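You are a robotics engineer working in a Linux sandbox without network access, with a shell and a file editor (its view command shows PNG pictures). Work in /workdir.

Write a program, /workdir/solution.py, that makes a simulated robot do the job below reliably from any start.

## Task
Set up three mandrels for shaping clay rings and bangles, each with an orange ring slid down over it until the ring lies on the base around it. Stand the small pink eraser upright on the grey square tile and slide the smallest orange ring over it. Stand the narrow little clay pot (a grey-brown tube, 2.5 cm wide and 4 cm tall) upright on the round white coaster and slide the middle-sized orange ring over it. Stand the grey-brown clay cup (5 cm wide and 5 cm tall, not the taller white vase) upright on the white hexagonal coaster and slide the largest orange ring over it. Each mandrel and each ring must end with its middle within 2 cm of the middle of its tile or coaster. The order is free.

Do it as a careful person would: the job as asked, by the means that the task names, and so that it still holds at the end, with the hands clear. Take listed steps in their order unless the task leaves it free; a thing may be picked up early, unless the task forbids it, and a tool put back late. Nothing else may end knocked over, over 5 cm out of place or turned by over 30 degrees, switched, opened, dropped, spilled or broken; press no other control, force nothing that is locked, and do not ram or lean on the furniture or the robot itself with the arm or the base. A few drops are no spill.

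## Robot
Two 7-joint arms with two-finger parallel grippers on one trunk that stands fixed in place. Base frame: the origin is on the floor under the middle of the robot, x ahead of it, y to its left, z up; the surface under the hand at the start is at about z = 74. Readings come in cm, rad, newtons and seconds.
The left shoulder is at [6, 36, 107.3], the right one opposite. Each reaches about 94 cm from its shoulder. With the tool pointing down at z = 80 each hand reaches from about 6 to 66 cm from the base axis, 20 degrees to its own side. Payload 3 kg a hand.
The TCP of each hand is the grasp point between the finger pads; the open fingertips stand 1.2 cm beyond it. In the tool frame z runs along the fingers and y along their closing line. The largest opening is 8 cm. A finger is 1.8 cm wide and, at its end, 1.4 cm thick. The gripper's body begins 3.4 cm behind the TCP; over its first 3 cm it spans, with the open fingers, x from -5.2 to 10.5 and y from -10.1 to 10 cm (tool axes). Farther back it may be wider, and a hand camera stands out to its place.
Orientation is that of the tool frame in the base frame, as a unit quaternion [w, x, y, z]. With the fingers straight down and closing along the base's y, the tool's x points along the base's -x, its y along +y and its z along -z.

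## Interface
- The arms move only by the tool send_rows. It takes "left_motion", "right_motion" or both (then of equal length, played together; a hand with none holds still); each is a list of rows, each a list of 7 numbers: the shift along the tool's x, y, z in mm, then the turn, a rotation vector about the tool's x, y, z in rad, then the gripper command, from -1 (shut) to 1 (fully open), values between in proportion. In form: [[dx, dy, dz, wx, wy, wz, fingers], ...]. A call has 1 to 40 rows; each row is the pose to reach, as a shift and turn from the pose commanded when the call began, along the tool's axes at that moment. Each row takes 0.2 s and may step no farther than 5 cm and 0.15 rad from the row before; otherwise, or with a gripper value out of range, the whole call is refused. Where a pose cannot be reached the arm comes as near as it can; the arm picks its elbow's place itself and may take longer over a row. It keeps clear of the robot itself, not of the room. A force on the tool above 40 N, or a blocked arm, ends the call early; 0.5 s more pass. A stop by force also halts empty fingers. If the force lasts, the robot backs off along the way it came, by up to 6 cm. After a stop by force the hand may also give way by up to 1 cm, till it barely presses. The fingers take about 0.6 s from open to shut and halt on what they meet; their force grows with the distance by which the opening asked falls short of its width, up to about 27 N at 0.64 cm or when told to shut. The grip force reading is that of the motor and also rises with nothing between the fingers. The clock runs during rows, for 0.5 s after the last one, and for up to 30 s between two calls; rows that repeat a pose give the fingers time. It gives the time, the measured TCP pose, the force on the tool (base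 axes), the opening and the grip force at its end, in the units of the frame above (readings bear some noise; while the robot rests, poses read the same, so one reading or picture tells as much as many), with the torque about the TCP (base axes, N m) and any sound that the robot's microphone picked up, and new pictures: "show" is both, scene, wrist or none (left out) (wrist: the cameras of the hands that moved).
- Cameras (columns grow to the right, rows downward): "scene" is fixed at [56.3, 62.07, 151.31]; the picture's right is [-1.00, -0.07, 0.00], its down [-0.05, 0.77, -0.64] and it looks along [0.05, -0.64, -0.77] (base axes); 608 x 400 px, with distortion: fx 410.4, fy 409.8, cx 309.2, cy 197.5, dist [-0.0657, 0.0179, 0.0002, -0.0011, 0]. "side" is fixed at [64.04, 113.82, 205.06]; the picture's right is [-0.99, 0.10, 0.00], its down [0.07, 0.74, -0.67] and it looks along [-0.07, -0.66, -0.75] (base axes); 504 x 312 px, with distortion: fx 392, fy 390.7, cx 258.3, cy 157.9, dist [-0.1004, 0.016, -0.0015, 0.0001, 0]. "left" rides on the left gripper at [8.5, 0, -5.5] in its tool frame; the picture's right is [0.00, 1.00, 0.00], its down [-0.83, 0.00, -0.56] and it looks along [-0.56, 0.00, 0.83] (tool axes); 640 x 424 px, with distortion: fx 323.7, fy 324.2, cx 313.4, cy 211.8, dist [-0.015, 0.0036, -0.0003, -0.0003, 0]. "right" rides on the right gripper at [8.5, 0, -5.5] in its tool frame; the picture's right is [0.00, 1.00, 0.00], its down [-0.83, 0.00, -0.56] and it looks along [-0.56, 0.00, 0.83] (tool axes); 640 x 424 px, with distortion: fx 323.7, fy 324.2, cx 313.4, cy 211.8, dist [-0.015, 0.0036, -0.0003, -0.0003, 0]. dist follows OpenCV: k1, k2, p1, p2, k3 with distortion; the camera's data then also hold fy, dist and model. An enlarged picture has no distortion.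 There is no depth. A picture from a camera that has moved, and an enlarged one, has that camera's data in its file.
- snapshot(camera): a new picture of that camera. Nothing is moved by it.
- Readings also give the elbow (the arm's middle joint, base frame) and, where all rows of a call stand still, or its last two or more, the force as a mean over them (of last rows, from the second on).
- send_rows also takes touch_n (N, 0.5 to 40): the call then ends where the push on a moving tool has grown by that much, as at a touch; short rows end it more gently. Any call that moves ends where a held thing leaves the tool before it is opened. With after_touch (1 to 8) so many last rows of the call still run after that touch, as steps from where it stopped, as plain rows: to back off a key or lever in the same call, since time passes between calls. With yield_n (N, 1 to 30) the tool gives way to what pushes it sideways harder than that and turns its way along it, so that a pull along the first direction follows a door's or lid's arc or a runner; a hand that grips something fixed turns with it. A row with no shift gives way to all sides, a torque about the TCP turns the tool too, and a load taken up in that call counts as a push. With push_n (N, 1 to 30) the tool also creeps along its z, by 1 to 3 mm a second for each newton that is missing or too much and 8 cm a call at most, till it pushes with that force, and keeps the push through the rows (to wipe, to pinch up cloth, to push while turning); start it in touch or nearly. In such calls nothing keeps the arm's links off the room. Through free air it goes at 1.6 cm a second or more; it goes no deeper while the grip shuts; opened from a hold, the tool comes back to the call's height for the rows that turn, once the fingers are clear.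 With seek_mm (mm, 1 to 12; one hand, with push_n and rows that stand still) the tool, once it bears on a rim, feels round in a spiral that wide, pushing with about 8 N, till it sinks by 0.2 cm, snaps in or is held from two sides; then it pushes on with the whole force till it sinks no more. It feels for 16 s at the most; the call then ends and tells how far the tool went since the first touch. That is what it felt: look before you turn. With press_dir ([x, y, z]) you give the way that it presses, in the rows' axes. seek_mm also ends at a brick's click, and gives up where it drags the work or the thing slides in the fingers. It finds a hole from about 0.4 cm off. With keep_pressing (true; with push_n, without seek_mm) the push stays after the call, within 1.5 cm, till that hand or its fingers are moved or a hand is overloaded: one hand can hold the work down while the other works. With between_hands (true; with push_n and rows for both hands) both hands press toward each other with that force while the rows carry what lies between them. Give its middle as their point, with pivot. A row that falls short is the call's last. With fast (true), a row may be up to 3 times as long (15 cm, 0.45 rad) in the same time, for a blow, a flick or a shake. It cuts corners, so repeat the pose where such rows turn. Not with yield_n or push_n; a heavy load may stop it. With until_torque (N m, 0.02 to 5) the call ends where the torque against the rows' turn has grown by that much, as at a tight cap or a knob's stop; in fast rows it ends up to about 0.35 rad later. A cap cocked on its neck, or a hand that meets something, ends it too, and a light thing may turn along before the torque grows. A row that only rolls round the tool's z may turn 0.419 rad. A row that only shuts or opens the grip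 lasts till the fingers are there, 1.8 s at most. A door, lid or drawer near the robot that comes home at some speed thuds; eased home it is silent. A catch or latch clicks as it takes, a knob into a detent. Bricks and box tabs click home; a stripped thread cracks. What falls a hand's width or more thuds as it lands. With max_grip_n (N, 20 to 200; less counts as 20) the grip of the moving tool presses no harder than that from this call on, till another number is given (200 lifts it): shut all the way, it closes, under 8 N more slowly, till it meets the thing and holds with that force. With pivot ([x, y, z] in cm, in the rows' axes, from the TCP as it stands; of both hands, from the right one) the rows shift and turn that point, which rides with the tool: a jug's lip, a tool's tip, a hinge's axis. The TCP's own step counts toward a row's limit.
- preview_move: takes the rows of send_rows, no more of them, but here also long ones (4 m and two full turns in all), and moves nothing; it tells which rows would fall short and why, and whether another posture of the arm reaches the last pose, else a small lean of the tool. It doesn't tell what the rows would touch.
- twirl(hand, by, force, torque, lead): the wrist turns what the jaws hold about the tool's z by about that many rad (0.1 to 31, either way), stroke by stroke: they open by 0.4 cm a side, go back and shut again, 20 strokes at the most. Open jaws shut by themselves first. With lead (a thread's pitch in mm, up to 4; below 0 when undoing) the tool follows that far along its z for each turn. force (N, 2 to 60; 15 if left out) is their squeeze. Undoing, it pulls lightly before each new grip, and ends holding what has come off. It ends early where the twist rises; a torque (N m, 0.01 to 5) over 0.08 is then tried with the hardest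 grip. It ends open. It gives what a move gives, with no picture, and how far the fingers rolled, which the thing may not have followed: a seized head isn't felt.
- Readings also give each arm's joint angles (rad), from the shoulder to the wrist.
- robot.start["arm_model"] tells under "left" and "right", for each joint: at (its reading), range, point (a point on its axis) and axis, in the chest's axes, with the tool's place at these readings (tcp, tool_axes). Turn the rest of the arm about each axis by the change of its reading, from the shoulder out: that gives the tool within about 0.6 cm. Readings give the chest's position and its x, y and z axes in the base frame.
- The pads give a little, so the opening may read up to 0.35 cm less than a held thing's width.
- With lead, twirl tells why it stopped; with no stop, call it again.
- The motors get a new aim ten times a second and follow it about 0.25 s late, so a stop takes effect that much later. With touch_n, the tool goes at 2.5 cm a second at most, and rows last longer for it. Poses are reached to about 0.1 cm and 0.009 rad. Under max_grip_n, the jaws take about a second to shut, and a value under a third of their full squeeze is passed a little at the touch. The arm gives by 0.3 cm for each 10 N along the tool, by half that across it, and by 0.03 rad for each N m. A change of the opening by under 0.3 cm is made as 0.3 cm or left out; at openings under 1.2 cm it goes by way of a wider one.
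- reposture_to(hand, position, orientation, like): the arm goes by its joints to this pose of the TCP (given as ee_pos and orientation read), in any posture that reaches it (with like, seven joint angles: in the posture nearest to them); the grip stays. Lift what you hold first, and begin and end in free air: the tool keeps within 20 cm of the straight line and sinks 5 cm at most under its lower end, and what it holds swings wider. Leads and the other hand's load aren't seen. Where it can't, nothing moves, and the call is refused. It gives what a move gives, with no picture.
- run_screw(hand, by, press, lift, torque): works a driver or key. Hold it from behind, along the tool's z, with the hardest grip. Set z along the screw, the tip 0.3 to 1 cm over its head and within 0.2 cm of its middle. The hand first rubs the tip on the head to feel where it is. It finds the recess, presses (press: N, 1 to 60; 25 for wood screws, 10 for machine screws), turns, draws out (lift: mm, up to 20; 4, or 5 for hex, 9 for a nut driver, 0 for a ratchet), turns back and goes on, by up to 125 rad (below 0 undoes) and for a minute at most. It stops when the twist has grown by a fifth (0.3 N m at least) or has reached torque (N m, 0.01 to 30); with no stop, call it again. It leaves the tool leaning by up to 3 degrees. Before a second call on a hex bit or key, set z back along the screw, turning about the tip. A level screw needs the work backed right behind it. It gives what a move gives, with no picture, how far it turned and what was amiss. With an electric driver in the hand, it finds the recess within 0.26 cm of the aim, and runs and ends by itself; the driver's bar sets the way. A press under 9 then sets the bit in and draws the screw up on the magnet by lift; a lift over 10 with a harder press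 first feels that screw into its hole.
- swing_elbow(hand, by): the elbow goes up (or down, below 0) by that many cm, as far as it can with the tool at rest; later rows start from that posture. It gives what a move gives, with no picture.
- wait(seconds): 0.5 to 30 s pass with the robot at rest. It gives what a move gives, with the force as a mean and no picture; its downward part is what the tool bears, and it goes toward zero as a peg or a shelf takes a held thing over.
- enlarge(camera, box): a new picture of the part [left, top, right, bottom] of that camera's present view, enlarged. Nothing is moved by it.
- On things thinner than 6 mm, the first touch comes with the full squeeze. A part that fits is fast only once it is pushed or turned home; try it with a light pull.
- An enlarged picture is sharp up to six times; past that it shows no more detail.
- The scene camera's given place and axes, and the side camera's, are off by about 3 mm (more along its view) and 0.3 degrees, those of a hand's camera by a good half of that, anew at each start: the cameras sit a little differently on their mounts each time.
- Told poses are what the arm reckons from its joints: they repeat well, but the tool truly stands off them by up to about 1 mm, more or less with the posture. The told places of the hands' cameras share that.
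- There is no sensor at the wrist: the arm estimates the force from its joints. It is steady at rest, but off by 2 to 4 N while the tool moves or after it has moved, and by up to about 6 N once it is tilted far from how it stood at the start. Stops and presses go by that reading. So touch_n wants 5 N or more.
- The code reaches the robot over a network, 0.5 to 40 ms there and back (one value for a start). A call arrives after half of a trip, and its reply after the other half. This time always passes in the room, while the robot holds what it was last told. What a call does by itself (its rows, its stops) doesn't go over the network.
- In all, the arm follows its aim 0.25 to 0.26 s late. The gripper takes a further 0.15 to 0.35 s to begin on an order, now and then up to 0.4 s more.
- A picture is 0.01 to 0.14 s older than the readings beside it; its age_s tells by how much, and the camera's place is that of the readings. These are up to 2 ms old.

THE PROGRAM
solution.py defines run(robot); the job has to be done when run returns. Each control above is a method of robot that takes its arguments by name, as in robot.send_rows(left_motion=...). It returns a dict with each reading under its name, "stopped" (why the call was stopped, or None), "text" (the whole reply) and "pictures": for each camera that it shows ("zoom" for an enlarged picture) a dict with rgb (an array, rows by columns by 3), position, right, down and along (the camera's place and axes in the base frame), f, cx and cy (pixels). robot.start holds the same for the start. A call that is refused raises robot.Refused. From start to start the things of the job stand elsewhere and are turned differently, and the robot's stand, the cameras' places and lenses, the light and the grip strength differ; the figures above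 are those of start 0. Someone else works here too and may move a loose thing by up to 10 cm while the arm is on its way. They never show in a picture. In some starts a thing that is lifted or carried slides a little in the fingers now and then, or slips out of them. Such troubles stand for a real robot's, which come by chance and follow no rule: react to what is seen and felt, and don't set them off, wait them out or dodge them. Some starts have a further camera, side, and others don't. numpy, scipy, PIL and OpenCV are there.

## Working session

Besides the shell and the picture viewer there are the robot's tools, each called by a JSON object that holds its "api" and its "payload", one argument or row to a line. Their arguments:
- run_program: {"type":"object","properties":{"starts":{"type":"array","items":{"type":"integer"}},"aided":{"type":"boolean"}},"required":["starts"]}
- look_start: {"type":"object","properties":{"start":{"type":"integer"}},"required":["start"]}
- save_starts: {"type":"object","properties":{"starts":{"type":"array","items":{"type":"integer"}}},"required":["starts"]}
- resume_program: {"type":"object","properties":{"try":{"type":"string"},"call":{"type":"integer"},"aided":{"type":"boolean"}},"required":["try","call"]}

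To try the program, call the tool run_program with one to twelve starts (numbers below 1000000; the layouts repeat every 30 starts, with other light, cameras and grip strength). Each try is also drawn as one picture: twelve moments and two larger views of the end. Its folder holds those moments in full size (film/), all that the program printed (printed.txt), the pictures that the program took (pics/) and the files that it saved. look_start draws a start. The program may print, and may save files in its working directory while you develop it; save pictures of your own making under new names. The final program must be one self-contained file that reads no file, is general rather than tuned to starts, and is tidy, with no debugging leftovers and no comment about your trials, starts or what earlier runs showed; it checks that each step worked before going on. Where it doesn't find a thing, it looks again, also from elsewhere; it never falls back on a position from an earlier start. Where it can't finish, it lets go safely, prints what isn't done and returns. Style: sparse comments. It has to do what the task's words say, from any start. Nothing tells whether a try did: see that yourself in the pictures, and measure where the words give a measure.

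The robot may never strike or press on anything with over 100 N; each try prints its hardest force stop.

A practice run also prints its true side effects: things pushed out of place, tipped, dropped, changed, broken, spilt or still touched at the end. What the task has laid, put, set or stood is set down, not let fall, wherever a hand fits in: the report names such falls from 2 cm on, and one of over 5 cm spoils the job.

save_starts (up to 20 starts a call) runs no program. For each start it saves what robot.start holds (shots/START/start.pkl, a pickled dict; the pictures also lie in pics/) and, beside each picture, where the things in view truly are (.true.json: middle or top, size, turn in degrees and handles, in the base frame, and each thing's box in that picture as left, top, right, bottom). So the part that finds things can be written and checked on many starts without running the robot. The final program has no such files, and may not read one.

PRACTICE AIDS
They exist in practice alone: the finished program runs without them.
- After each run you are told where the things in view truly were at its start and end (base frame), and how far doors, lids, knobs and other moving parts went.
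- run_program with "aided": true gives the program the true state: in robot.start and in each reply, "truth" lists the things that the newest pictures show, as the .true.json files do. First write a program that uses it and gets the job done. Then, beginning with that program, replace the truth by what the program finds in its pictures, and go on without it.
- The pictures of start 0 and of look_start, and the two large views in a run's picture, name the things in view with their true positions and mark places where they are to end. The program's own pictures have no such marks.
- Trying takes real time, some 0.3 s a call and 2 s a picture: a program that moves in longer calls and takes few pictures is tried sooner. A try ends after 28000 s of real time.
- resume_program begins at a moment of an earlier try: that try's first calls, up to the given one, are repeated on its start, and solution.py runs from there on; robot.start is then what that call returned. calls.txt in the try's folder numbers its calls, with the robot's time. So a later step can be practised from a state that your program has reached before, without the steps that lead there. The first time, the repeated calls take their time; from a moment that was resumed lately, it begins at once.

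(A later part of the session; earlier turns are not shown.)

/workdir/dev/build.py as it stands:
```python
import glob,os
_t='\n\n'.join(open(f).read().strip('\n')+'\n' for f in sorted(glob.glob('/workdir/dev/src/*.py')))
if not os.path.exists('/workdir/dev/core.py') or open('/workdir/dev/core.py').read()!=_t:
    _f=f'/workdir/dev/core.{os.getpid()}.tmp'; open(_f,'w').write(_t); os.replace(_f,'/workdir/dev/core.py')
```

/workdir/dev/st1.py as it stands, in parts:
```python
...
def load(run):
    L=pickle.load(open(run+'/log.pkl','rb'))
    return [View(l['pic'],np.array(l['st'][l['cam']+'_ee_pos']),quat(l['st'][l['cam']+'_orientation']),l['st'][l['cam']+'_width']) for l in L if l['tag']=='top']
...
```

```bash
cd /workdir; ls runs/021_start337 runs/021_start337/pics | head -20; awk '{printf "%s %s %s; ", $1,$2,substr($4,1,4)}' runs/021_start337/calls.txt; echo; cat runs/021_start337/pics/$(ls runs/021_start337/pics | grep json | tail -1)
```

```text
runs/021_start337:
calls.txt
film
film.png
pics
printed.txt
solution.py

runs/021_start337/pics:
000_left.json
000_left.png
000_right.json
000_right.png
000_scene.json
000_scene.png
000_side.json
000_side.png
002_left.json
002_left.png
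003_right.json
1 1.8 send; 2 1.8 snap; 3 1.9 snap; 4 3.4 send; 5 3.4 snap; 6 3.4 snap; 7 5.1 send; 8 5.2 snap; 9 5.2 snap; 10 6.5 send; 11 6.6 snap; 12 6.6 snap; 13 8.3 send; 14 8.3 snap; 15 8.4 snap; 16 10.4 send; 17 10.4 snap; 18 10.4 snap; 19 12.9 send; 20 14.9 send; 21 16.6 send; 22 18.3 send; 23 19.9 repo; 24 21.6 send; 25 23.3 send; 26 23.4 snap; 27 23.4 snap; 28 25.1 send; 29 25.1 snap; 30 25.2 snap; 31 26.7 send; 32 26.7 snap; 33 26.7 snap; 34 28.5 send; 35 30.2 send; 36 32.1 send; 37 33.8 send; 38 35.6 send; 39 67.5 send; 40 69.4 send; 41 71.4 send; 42 73.1 send; 43 73.2 snap; 44 75.3 send; 45 75.3 snap; 46 80.2 send; 47 81.3 send; 48 81.3 snap; 49 83.1 send; 50 85.5 send; 51 87.2 send; 52 89.0 send; 53 90.9 send; 54 92.7 send; 55 92.7 snap; 56 95.1 send; 57 95.1 snap; 58 96.2 send; 59 97.5 send; 60 97.6 snap; 61 98.8 send; 62 100.5 send; 63 100.5 snap; 64 104.5 send; 65 106.2 send; 66 107.9 send; 67 109.5 send; 68 111.0 send; 69 113.1 send; 70 114.8 send; 71 116.5 send; 72 118.3 send; 73 118.3 snap; 74 120.9 send; 75 121.0 snap; 76 123.4 send; 77 124.5 send; 78 124.6 snap; 79 125.6 send; 80 127.9 send; 81 129.4 send; 82 130.6 repo; 83 130.7 snap; 84 134.0 send; 85 134.0 snap; 86 135.1 send; 87 136.5 send; 88 136.5 snap; 89 137.7 send; 90 140.1 send; 91 140.1 snap; 92 148.1 send; 93 150.5 send; 94 152.4 send; 95 154.2 send; 96 156.6 send; 97 158.9 send; 98 160.8 send; 99 162.8 send; 100 164.7 send; 101 166.4 send; 102 166.4 snap; 103 168.8 send; 104 170.1 send; 105 171.3 repo; 106 171.4 snap; 107 173.2 send; 108 174.4 send; 109 174.4 snap; 110 176.4 send; 111 178.0 send; 112 178.0 snap; 113 181.9 send; 114 183.8 send; 115 185.5 send; 116 187.2 send; 117 188.8 send; 118 190.8 send; 119 192.5 send; 120 195.0 send; 121 196.7 send; 122 199.0 send; 123 199.0 snap; 124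 201.8 send; 125 201.8 snap; 126 204.4 send; 127 206.1 send; 128 206.1 snap; 129 207.1 send; 130 209.3 send; 131 210.6 send; 132 210.7 snap; 133 213.3 send; 134 213.3 snap; 135 214.4 send; 136 216.5 send; 137 216.5 snap; 138 218.1 send; 139 220.0 send; 140 220.0 snap; 141 223.4 send; 142 225.0 send; 143 225.0 snap; 144 227.7 send; 145 227.7 snap; 146 230.3 send; 147 232.0 send; 148 232.1 snap; 149 233.1 send; 150 235.4 send; 151 236.9 send; 152 236.9 snap; 153 239.6 send; 154 239.7 snap; 155 240.7 send; 156 242.1 send; 157 242.1 snap; 158 243.8 send; 159 245.6 send; 160 245.6 snap; 161 248.3 send; 162 249.4 send; 163 249.5 snap; 164 252.1 send; 165 252.1 snap; 166 254.6 send; 167 256.2 send; 168 256.2 snap; 169 257.2 send; 170 259.4 send; 171 260.9 send; 172 262.2 send; 173 262.3 snap; 174 264.9 send; 175 264.9 snap; 176 266.0 send; 177 268.7 send; 178 268.8 snap; 179 270.0 send; 180 272.1 send; 181 272.1 snap; 182 279.8 send; 183 281.5 send; 184 282.8 repo; 185 282.9 snap; 186 285.5 send; 187 285.5 snap; 188 287.9 send; 189 289.6 send; 190 289.6 snap; 191 290.6 send; 192 293.0 send; 193 294.7 send; 194 296.7 send; 195 298.4 send; 196 298.4 snap; 197 301.1 send; 198 301.2 snap; 199 302.2 send; 200 303.6 send; 201 303.6 snap; 202 304.8 send; 203 306.6 send; 204 306.6 snap; 205 310.4 send; 206 311.9 send; 207 311.9 snap; 208 314.5 send; 209 314.5 snap; 210 317.0 send; 211 320.0 send; 212 320.0 snap; 213 321.0 send; 214 323.3 send; 215 325.2 send; 216 326.9 send; 217 327.0 snap; 218 329.5 send; 219 329.5 snap; 220 330.6 send; 221 333.5 send; 222 333.5 snap; 223 334.8 send; 224 336.9 send; 225 336.9 snap; 226 339.2 send; 227 340.8 send; 228 342.3 send; 229 342.4 snap; 230 345.2 send; 231 346.4 send; 232 346.4 snap; 233 349.1 send; 234 350.6 send; 235 352.1 send; 236 352.2 snap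; 237 355.4 send; 238 357.4 send; 239 359.1 send; 240 360.7 repo; 241 362.5 send; 242 364.2 send; 
{"position": [81.09, 0.84, 93.21], "right": [0.0063, -1.0, -0.0025], "down": [-0.9776, -0.0068, 0.2105], "along": [-0.2105, 0.0011, -0.9776], "f": 323.7, "cx": 313.4, "cy": 211.8, "fy": 324.2, "dist": [-0.015, 0.0036, -0.0003, -0.0003, 0], "model": "radial", "age_s": 0.033}
```

View /workdir/runs/021_start337/film.png

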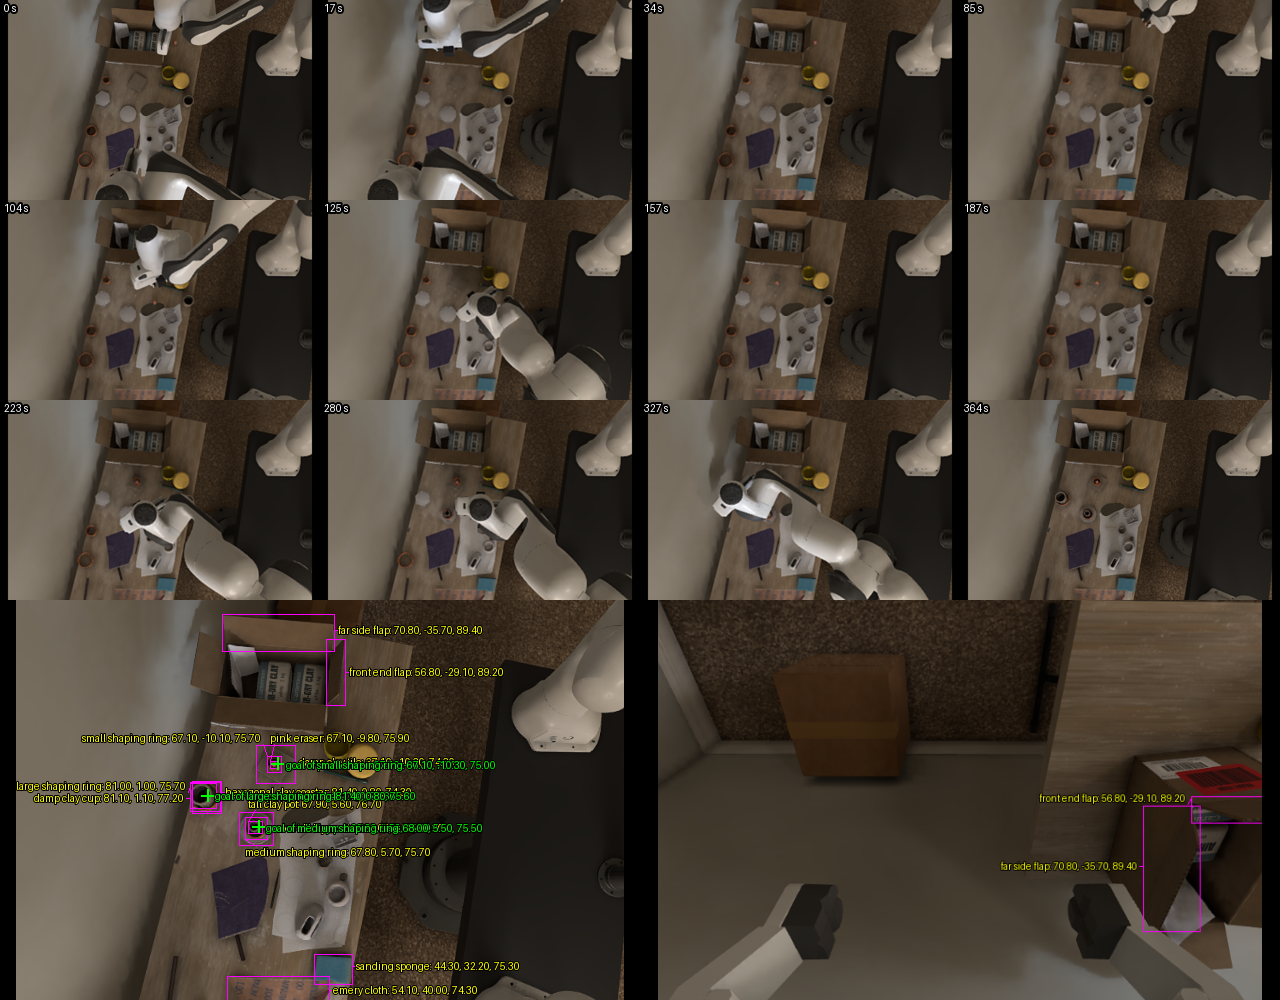

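```bash
cd /workdir; awk '{printf "%s %s %s; ", $1,$2,substr($4,1,4)}' runs/021_start359/calls.txt | cut -c1400-; ls runs/021_start359/pics | grep png | tr '\n' ' '; cat dev/mont.py
```

```text
 153.4 send; 101 153.4 snap; 102 154.5 send; 103 156.7 send; 104 156.7 snap; 105 158.3 send; 106 160.8 send; 107 160.9 snap; 108 165.0 send; 109 166.7 send; 110 168.4 send; 111 169.9 send; 112 171.4 repo; 113 173.0 send; 114 175.2 send; 115 177.1 send; 116 178.8 send; 117 180.7 send; 118 182.4 send; 119 182.4 snap; 120 185.1 send; 121 185.1 snap; 122 187.5 send; 123 188.6 send; 124 188.7 snap; 125 189.7 send; 126 192.0 send; 127 193.7 send; 128 195.2 send; 129 195.2 snap; 130 197.9 send; 131 197.9 snap; 132 198.9 send; 133 200.3 send; 134 200.3 snap; 135 201.9 send; 136 203.6 send; 137 203.6 snap; 138 206.8 send; 139 208.3 repo; 140 210.3 send; 141 212.0 send; 142 213.5 repo; 143 215.2 send; 144 218.0 send; 145 219.6 send; 146 221.2 send; 147 222.8 send; 148 222.8 snap; 149 226.2 send; 150 226.2 snap; 151 228.7 send; 152 230.2 send; 153 230.2 snap; 154 231.2 send; 155 233.5 send; 156 235.0 send; 157 236.5 send; 158 236.6 snap; 159 239.2 send; 160 239.2 snap; 161 240.3 send; 162 243.0 send; 163 243.0 snap; 164 245.1 send; 165 247.2 send; 166 247.2 snap; 167 250.9 send; 168 252.1 repo; 169 253.8 send; 170 255.9 send; 171 255.9 snap; 172 258.6 send; 173 258.6 snap; 174 261.2 send; 175 262.8 send; 176 262.8 snap; 177 263.8 send; 178 265.8 send; 179 267.6 send; 180 268.7 repo; 181 268.7 snap; 182 270.2 send; 183 270.2 snap; 184 271.8 send; 185 273.6 send; 186 273.7 snap; 187 278.8 send; 188 280.3 repo; 189 282.2 send; 190 284.0 send; 191 285.7 send; 192 287.4 send; 193 289.4 send; 194 291.1 send; 195 292.8 send; 196 292.8 snap; 197 297.2 send; 198 298.6 repo; 199 300.1 send; 200 300.2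 snap; 201 304.8 send; 202 306.8 send; 203 309.2 send; 204 311.4 repo; 205 313.1 send; 
000_left.png 000_right.png 000_scene.png 000_side.png 002_left.png 003_right.png 005_left.png 006_right.png 008_left.png 009_right.png 012_left.png 013_right.png 015_left.png 016_right.png 018_left.png 019_right.png 028_left.png 029_right.png 032_left.png 033_right.png 035_left.png 036_right.png 051_left.png 053_left.png 057_left.png 063_left.png 065_left.png 069_left.png 073_left.png 078_left.png 081_left.png 084_left.png 090_left.png 092_left.png 096_left.png 099_left.png 105_left.png 108_left.png 111_left.png 117_left.png 119_left.png 123_left.png 126_left.png 140_right.png 143_right.png 146_right.png 152_right.png 154_right.png 157_right.png 160_right.png 173_left.png 175_left.png 179_left.png 184_left.png 186_left.png 190_left.png 193_left.png 200_left.png 202_left.png 205_left.png 210_left.png 213_left.png 217_left.png 228_right.png 232_right.png import sys,pickle,numpy as np,cv2
cam=sys.argv[1]; ss=[int(a) for a in sys.argv[3:]]
ims=[]
for s in ss:
    d=pickle.load(open(f'shots/{s}/start.pkl','rb'))
    im=d['pictures'][cam]['rgb'][:,:,::-1].copy()
    im=cv2.resize(im,(640,424))
    cv2.putText(im,str(s),(5,25),0,0.9,(0,255,0),2); ims.append(im)
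while len(ims)%3: ims.append(ims[0]*0)
cv2.imwrite(sys.argv[2],np.vstack([np.hstack(ims[i:i+3]) for i in range(0,len(ims),3)]))
```

View /workdir/runs/021_start359/film.png

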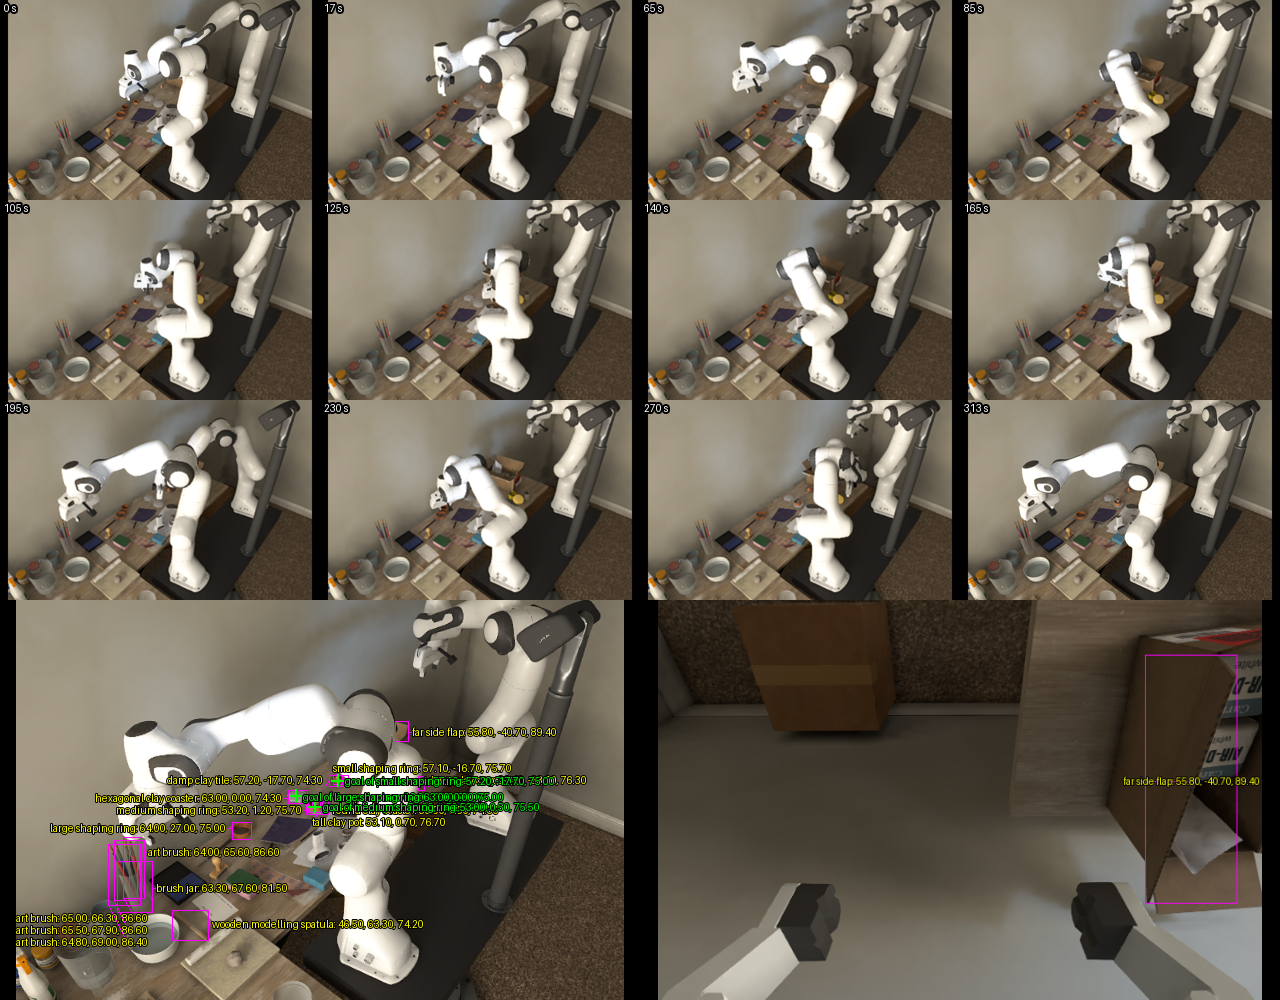

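```bash
cd /workdir; python3 - <<'E'
import cv2,numpy as np,json
fs=['146_right','152_right','154_right','160_right','200_left','202_left','205_left','210_left','213_left','217_left','228_right','232_right']
ims=[]
for f in fs:
    im=cv2.resize(cv2.imread(f'runs/021_start359/pics/{f}.png'),(426,283)); j=json.load(open(f'runs/021_start359/pics/{f}.json')); cv2.putText(im,f+str(np.round(j['position'])),(5,20),0,.6,(0,255,0),2); ims.append(im)
cv2.imwrite('dev/m1.png',np.vstack([np.hstack(ims[i:i+3]) for i in range(0,12,3)]))
E
```

```text
(no output)
```

View /workdir/dev/m1.png

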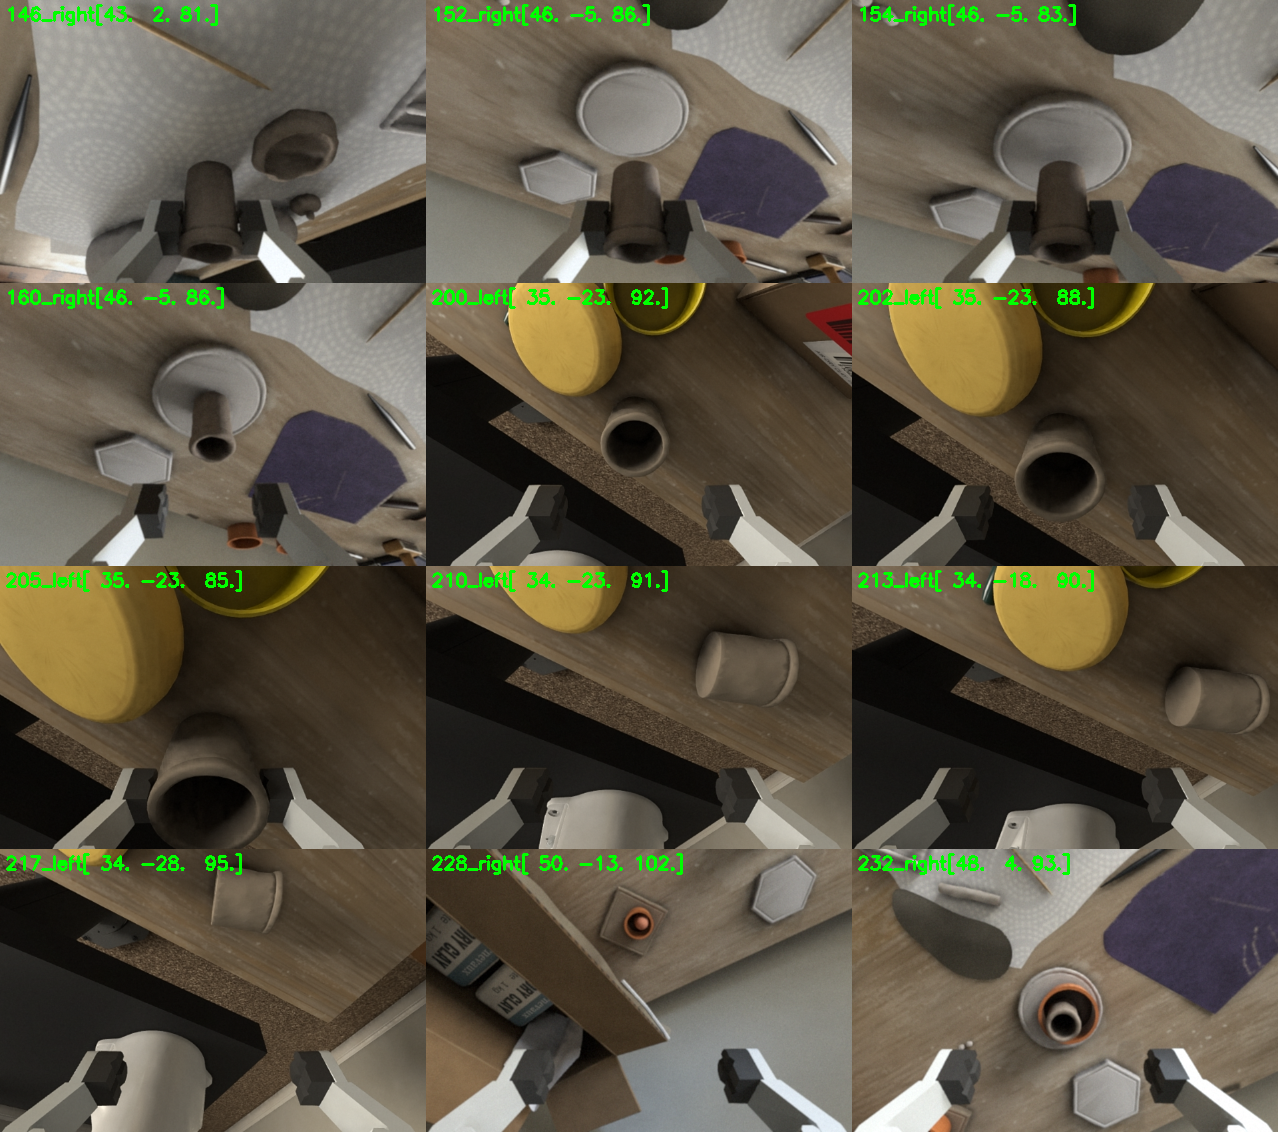

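```bash
cd /workdir; python3 - <<'E'
import glob,re,numpy as np
tot={}
for f in sorted(glob.glob('runs/*/log.txt')):
    name=None; first=None; ev=[]
    for l in open(f):
        m=re.search(r'> pick (\w+)',l)
        if m: name=m[1]; first=None; tot[name]=tot.get(name,0)+1
        m=re.search(r'load \[(.*?)\] up (-?\d+) w ([\d.]+).*ERR \[(.*?)\]',l)
        if m:
            c=np.array(eval(m[1])); e=np.array(eval(m[4]))
            if first is None: first=c; e0=e; u=int(m[2]); said=False
            elif not said and (np.linalg.norm(c-first)>.35 or np.linalg.norm(e-e0)>.4 or abs(int(m[2])-u)>6): said=True; ev.append(f'{name} slide {np.round(c-first,1)} err {np.round(e,1)} up {int(m[2])-u} w{m[3]}')
        if re.search(r'left the|leaves|slip|lost|thud|not in the fingers',l): ev.append(name+' '+l.strip()[:150])
    if ev: print(f.split('/')[1],*ev,sep='\n     ')
print(tot)
E
```

```text
010_start112
     cup [108 160s] send_rows put {} stopped in row 7 (left hand): the held thing left the tool; the commanded pose is now the measured one
014_start31
     eraser slide [ 0.  -0.   0.5] err [ 0.2 -0.2 -0.1] up 10 w1.43
014_start34
     eraser slide [-0.5  0.   0.3] err [-0.   0.  -0.1] up 0 w1.44
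     pot [83 149s] send_rows put {} stopped in row 12 (left hand): the held thing left the tool; the commanded pose is now the measured one
     cup slide [-0.3  0.1  0.4] err [ 0.6 -0.1 -0.5] up -3 w4.71
014_start35
     eraser slide [-0.4 -0.   0.3] err [-0.  -0.5 -0.4] up -5 w1.41
     cup slide [-0.2  0.   0.4] err [ 0.3 -0.1 -0.6] up -5 w4.69
     cup slide [-0.3  0.   0.3] err [-0.1 -0.  -0.3] up -3 w4.62
017_start308
     cup [67 110s] send_rows put {} stopped in row 4 (left hand): the held thing left the tool; the commanded pose is now the measured one
017_start317
     pot slide [-0.2  0.1  0.3] err [ 0.3 -0.  -0.4] up -2 w2.42
019_start312
     small slide [ 0.3  0.  -0.2] err [-0.3  0.1  0.2] up -2 w3.28
     small slide [-0.3 -0.  -0.5] err [ 0.  -0.1  0. ] up 3 w3.28
     small slide [ 0.1 -0.1  0.1] err [-0.  -0.1 -0. ] up 7 w3.32
019_start313
     large slide [ 0.  -0.   0.7] err [-0.1  0.  -0.1] up 0 w6.09
019_start329
     pot slide [0.1 0.  0.4] err [-0.  -0.  -0.1] up 0 w2.46
     cup [95 161s] send_rows put {} stopped in row 6 (left hand): the held thing left the tool; the commanded pose is now the measured one
020_start329
     eraser slide [ 0.2 -0.1  0.4] err [-0.  -0.2 -0.1] up 1 w1.46
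022_start337
     eraser slide [-0.2  0.1  0.3] err [ 0.2 -0.2 -0.3] up 1 w1.44
     pot slide [-0.2 -0.   0.3] err [-0.1 -0.  -0.2] up -4 w2.49
022_start359
     eraser slide [-0.1 -0.   0.2] err [ 0.  -0.1 -0.1] up 7 w1.42
{'eraser': 61, 'small': 63, 'pot': 38, 'middle': 39, 'cup': 48, 'large': 39}
```

```bash
cd /workdir; cat dev/sim2.py dev/simsome.sh; cat dev/sim.py; ls dev/cache | tr '\n' ' '
```

```text
from sim import *
J=sim(int(sys.argv[1])); R=J.body.robot
for i,(h,sl,j,q3,Q) in enumerate(R.rec):
    if sl<.1 or q3>1.3:
        for q in Q[::4]:
            p,a,_,_=R.arms[h].forward(q[None]); print(i,h,p[0].round(),round(np.degrees(np.arctan2(-a[0,0,1],a[0,1,1]))),round(upright_tilt(a[0,2])),q)
        if i>28+int(sys.argv[2]): break
cd /workdir; python3 dev/build.py; (python3 dev/sim.py $1 > /tmp/a.txt 2>&1 & python3 dev/sim.py $2 > /tmp/b.txt 2>&1; wait); cat /tmp/a.txt /tmp/b.txt | sed 's/  */ /g' | cut -c1-170
from t_plan import *
import core
def fol(arm,q,P,R):
    q=q[None].copy(); place,axes,piv,hin=arm.forward(q); out=[]
    for p,r in zip(P,R):
      for _ in range(2):
        tw=np.cross(axes,r[None],axis=1).sum(2)/2; err=np.hstack([(p-place)/30,tw])
        M=np.concatenate([np.cross(hin,place[:,None]-piv)/30,hin],2)
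        for _ in range(2):
            n=q+(M@np.linalg.solve(np.swapaxes(M,1,2)@M+1e-3*np.eye(6),err[...,None]))[...,0]; out_=(n[0]<arm.limits[:,0])|(n[0]>arm.limits[:,1])
            if not out_.any(): break
            M[0,out_]=0
        q=np.clip(n,*arm.limits.T)
        place,axes,piv,hin=arm.forward(q)
      out.append(q[0])
    return np.array(out)
class Robot:
    Refused=ValueError
    def __init__(s,seed):
        s.start=pickle.load(open(f'shots/{seed%30}/start.pkl','rb')); st=s.start
        s.arms={h:Arm(st['arm_model'][h],np.array(st['chest position']),np.array(st['chest axes'])) for h in HANDS}
        s.q={h:np.array(st[h+'_joint angles']) for h in HANDS}; s.w=dict.fromkeys(HANDS,8.); s.t=0; s.rec=[]; s.job=None; s.nrep=0; s.dev=0
    def read(s):
        r={'stopped':None}
        for h in HANDS:
            p,a,_,_=s.arms[h].forward(s.q[h][None]); r[h+'_ee_pos']=p[0]; r[h+'_orientation']=np.roll(Rotation.from_matrix(a[0]).as_quat(),1); r[h+'_joint angles']=s.q[h]; r[h+'_width']=s.w[h]
        return r
    def send_rows(s,**kw):
        for h in HANDS:
            if h+'_motion' in kw:
                rows=np.array(kw[h+'_motion']); d=np.diff(np.vstack([np.zeros(7),rows]),axis=0); assert np.linalg.norm(d[:,:3],axis=1).max()<=50 and len(rows)<=40
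                p,a,_,_=s.arms[h].forward(s.q[h][None]); Q=fol(s.arms[h],s.q[h],p+rows[:,:3]@a[0].T/10,a[0]@turning(rows[:,3:6])); s.q[h]=Q[-1]; L=s.arms[h].limits
                sl=np.minimum(Q-L[:,0],L[:,1]-Q); s.rec.append((h,sl.min(),sl.min(0).argmin(),abs(Q[:,2]).max(),Q))
                s.w[h]=(rows[-1,6]+1)*4
                if s.w[h]==0: s.w[h]=2*KINDS[s.job.name].radius
        s.t+=len(rows)*.2+.5; return s.read()
    def reposture_to(s,hand,position,orientation,like):
        s.t+=1.1; q=s.q[hand]; A=s.arms[hand]
        if abs(q[1])>.1 or np.linalg.norm(A.forward(q[None])[0][0]-position)>.5:
            n=fol(A,np.array(like),[np.array(position)]*2,[quat(orientation)]*2)[-1]; s.q[hand]=n; s.nrep+=1; Q=np.linspace(q,n,6); sl=np.minimum(Q-A.limits[:,0],A.limits[:,1]-Q); s.rec.append((hand,sl.min(),sl.min(0).argmin(),abs(Q[:,2]).max(),Q))
            s.dev=max(s.dev,np.linalg.norm(A.forward((q+n)[None]/2)[0][0]-position))
        return s.read()
def real_room(s):
    run=sorted(glob.glob(f'runs/*_start{s}/log.pkl'))[-1][:-8]; V,T=survey_views(run); S=stereo_of(V,'r'+run[5:]); E=70+offset(s)[0]; P=S.points(E-44)
    return Room(E,S,P,find_carton(P),T.values())
class Sim(Job):
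    def survey(s):
        s.body.state.update(s.body.robot.read()); s.sweep(); s.things.update(true_things(s.seed%30)); s.planner=Planner(real_room(s.seed) if s.seed>=300 else moved_room(s.seed),s.body,s.things,s.failed); s.surveys+=1
    def look(s): return None
    def sight(s,n,v): return np.zeros(3)
    def review(s,n,c): pass
    def look_down(s,spot,offs):
        for o in offs: h,p=s.planner.outlook(HANDS,spot,o,None); s.travel(h,p[None])
    def pick(s,n,r):
        s.name=n; P=s.planner; P.clear_of(n); s.txt=f'{n:7}{r.hand:6}pick {r.cost:5.1f} yaw {r.poses[0,3]:4.0f} t {r.poses[0,4]:3.0f} {gaps(P,r,s.things[n].relative(r.poses[0,:3],tool_axes(r.poses[0])))}'; s.c=r.cost; s.k=len(s.body.robot.rec); Job.pick(s,n,r); s.order.append(n[:3]+r.hand[0].upper())
    def put(s,goal,r):
        P=s.planner; P.clear_of(s.load.name,goal.base,goal.mandrel); g=gaps(P,r,s.load); Job.put(s,goal,r); R=s.body.robot.rec[s.k:]; w=min(R,key=lambda x:x[1]); q3=max(x[3] for x in R)
        if s.c+r.cost>float(os.environ.get('C',11)) or w[1]<.12 or q3>1.3 or VERB: print(f'{s.seed:2}',s.txt,f'| put {r.cost:5.1f} yaw {r.poses[0,3]:4.0f} t {r.poses[0,4]:3.0f}',g,goal.base,goal.spot,f'slack {w[1]:.2f} j{w[2]+1} q3 {q3:.1f}')
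VERB=os.environ.get('V')
Body.shoot=lambda s,h,p=None:Shot(h,p,*s.tool(h),s.width(h))
def sim(seed):
    R=Robot(seed); J=Sim(R); R.job=J; J.seed=seed; J.order=[]; J.edge=70+offset(seed)[0]; t=time.time(); J.do()
    w=min(R.rec,key=lambda x:x[1]); print(seed,*J.order,f'sim {R.t:.0f}s cpu {time.time()-t:.0f}s rep {R.nrep} dev {R.dev:.1f} slack {w[1]:.2f} j{w[2]+1} q3 {max(x[3] for x in R.rec):.1f}',flush=True); return J
if __name__=='__main__':
    for s in sys.argv[1:]: sim(int(s))
30.pkl 37.pkl 38.pkl 39.pkl 42.pkl 43.pkl 55.pkl 59.pkl base0.pkl base1.pkl c009_start1.pkl c009_start12.pkl c009_start29.pkl c009_start4.pkl c010_start102.pkl c010_start112.pkl c010_start133.pkl c010_start67.pkl c010_start68.pkl c010_start71.pkl c010_start77.pkl c010_start85.pkl c014_start31.pkl c014_start34.pkl c014_start35.pkl c014_start40.pkl cams.pkl cand0.pkl cand1.pkl core_v1.py crops.pkl edges.pkl edges0.pkl find0.pkl find1.pkl fing.pkl loc0.pkl loc1.pkl pool12.pkl pool13.pkl pool17.pkl pool29.pkl pool5.pkl pool8.pkl r014_start31.pkl r014_start34.pkl r014_start35.pkl r014_start40.pkl r017_start308.pkl r017_start311.pkl r017_start317.pkl r017_start325.pkl r019_start305.pkl r019_start307.pkl r019_start312.pkl r019_start313.pkl r019_start324.pkl r020_start312.pkl r020_start322.pkl r020_start329.pkl r020_start345.pkl 
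```

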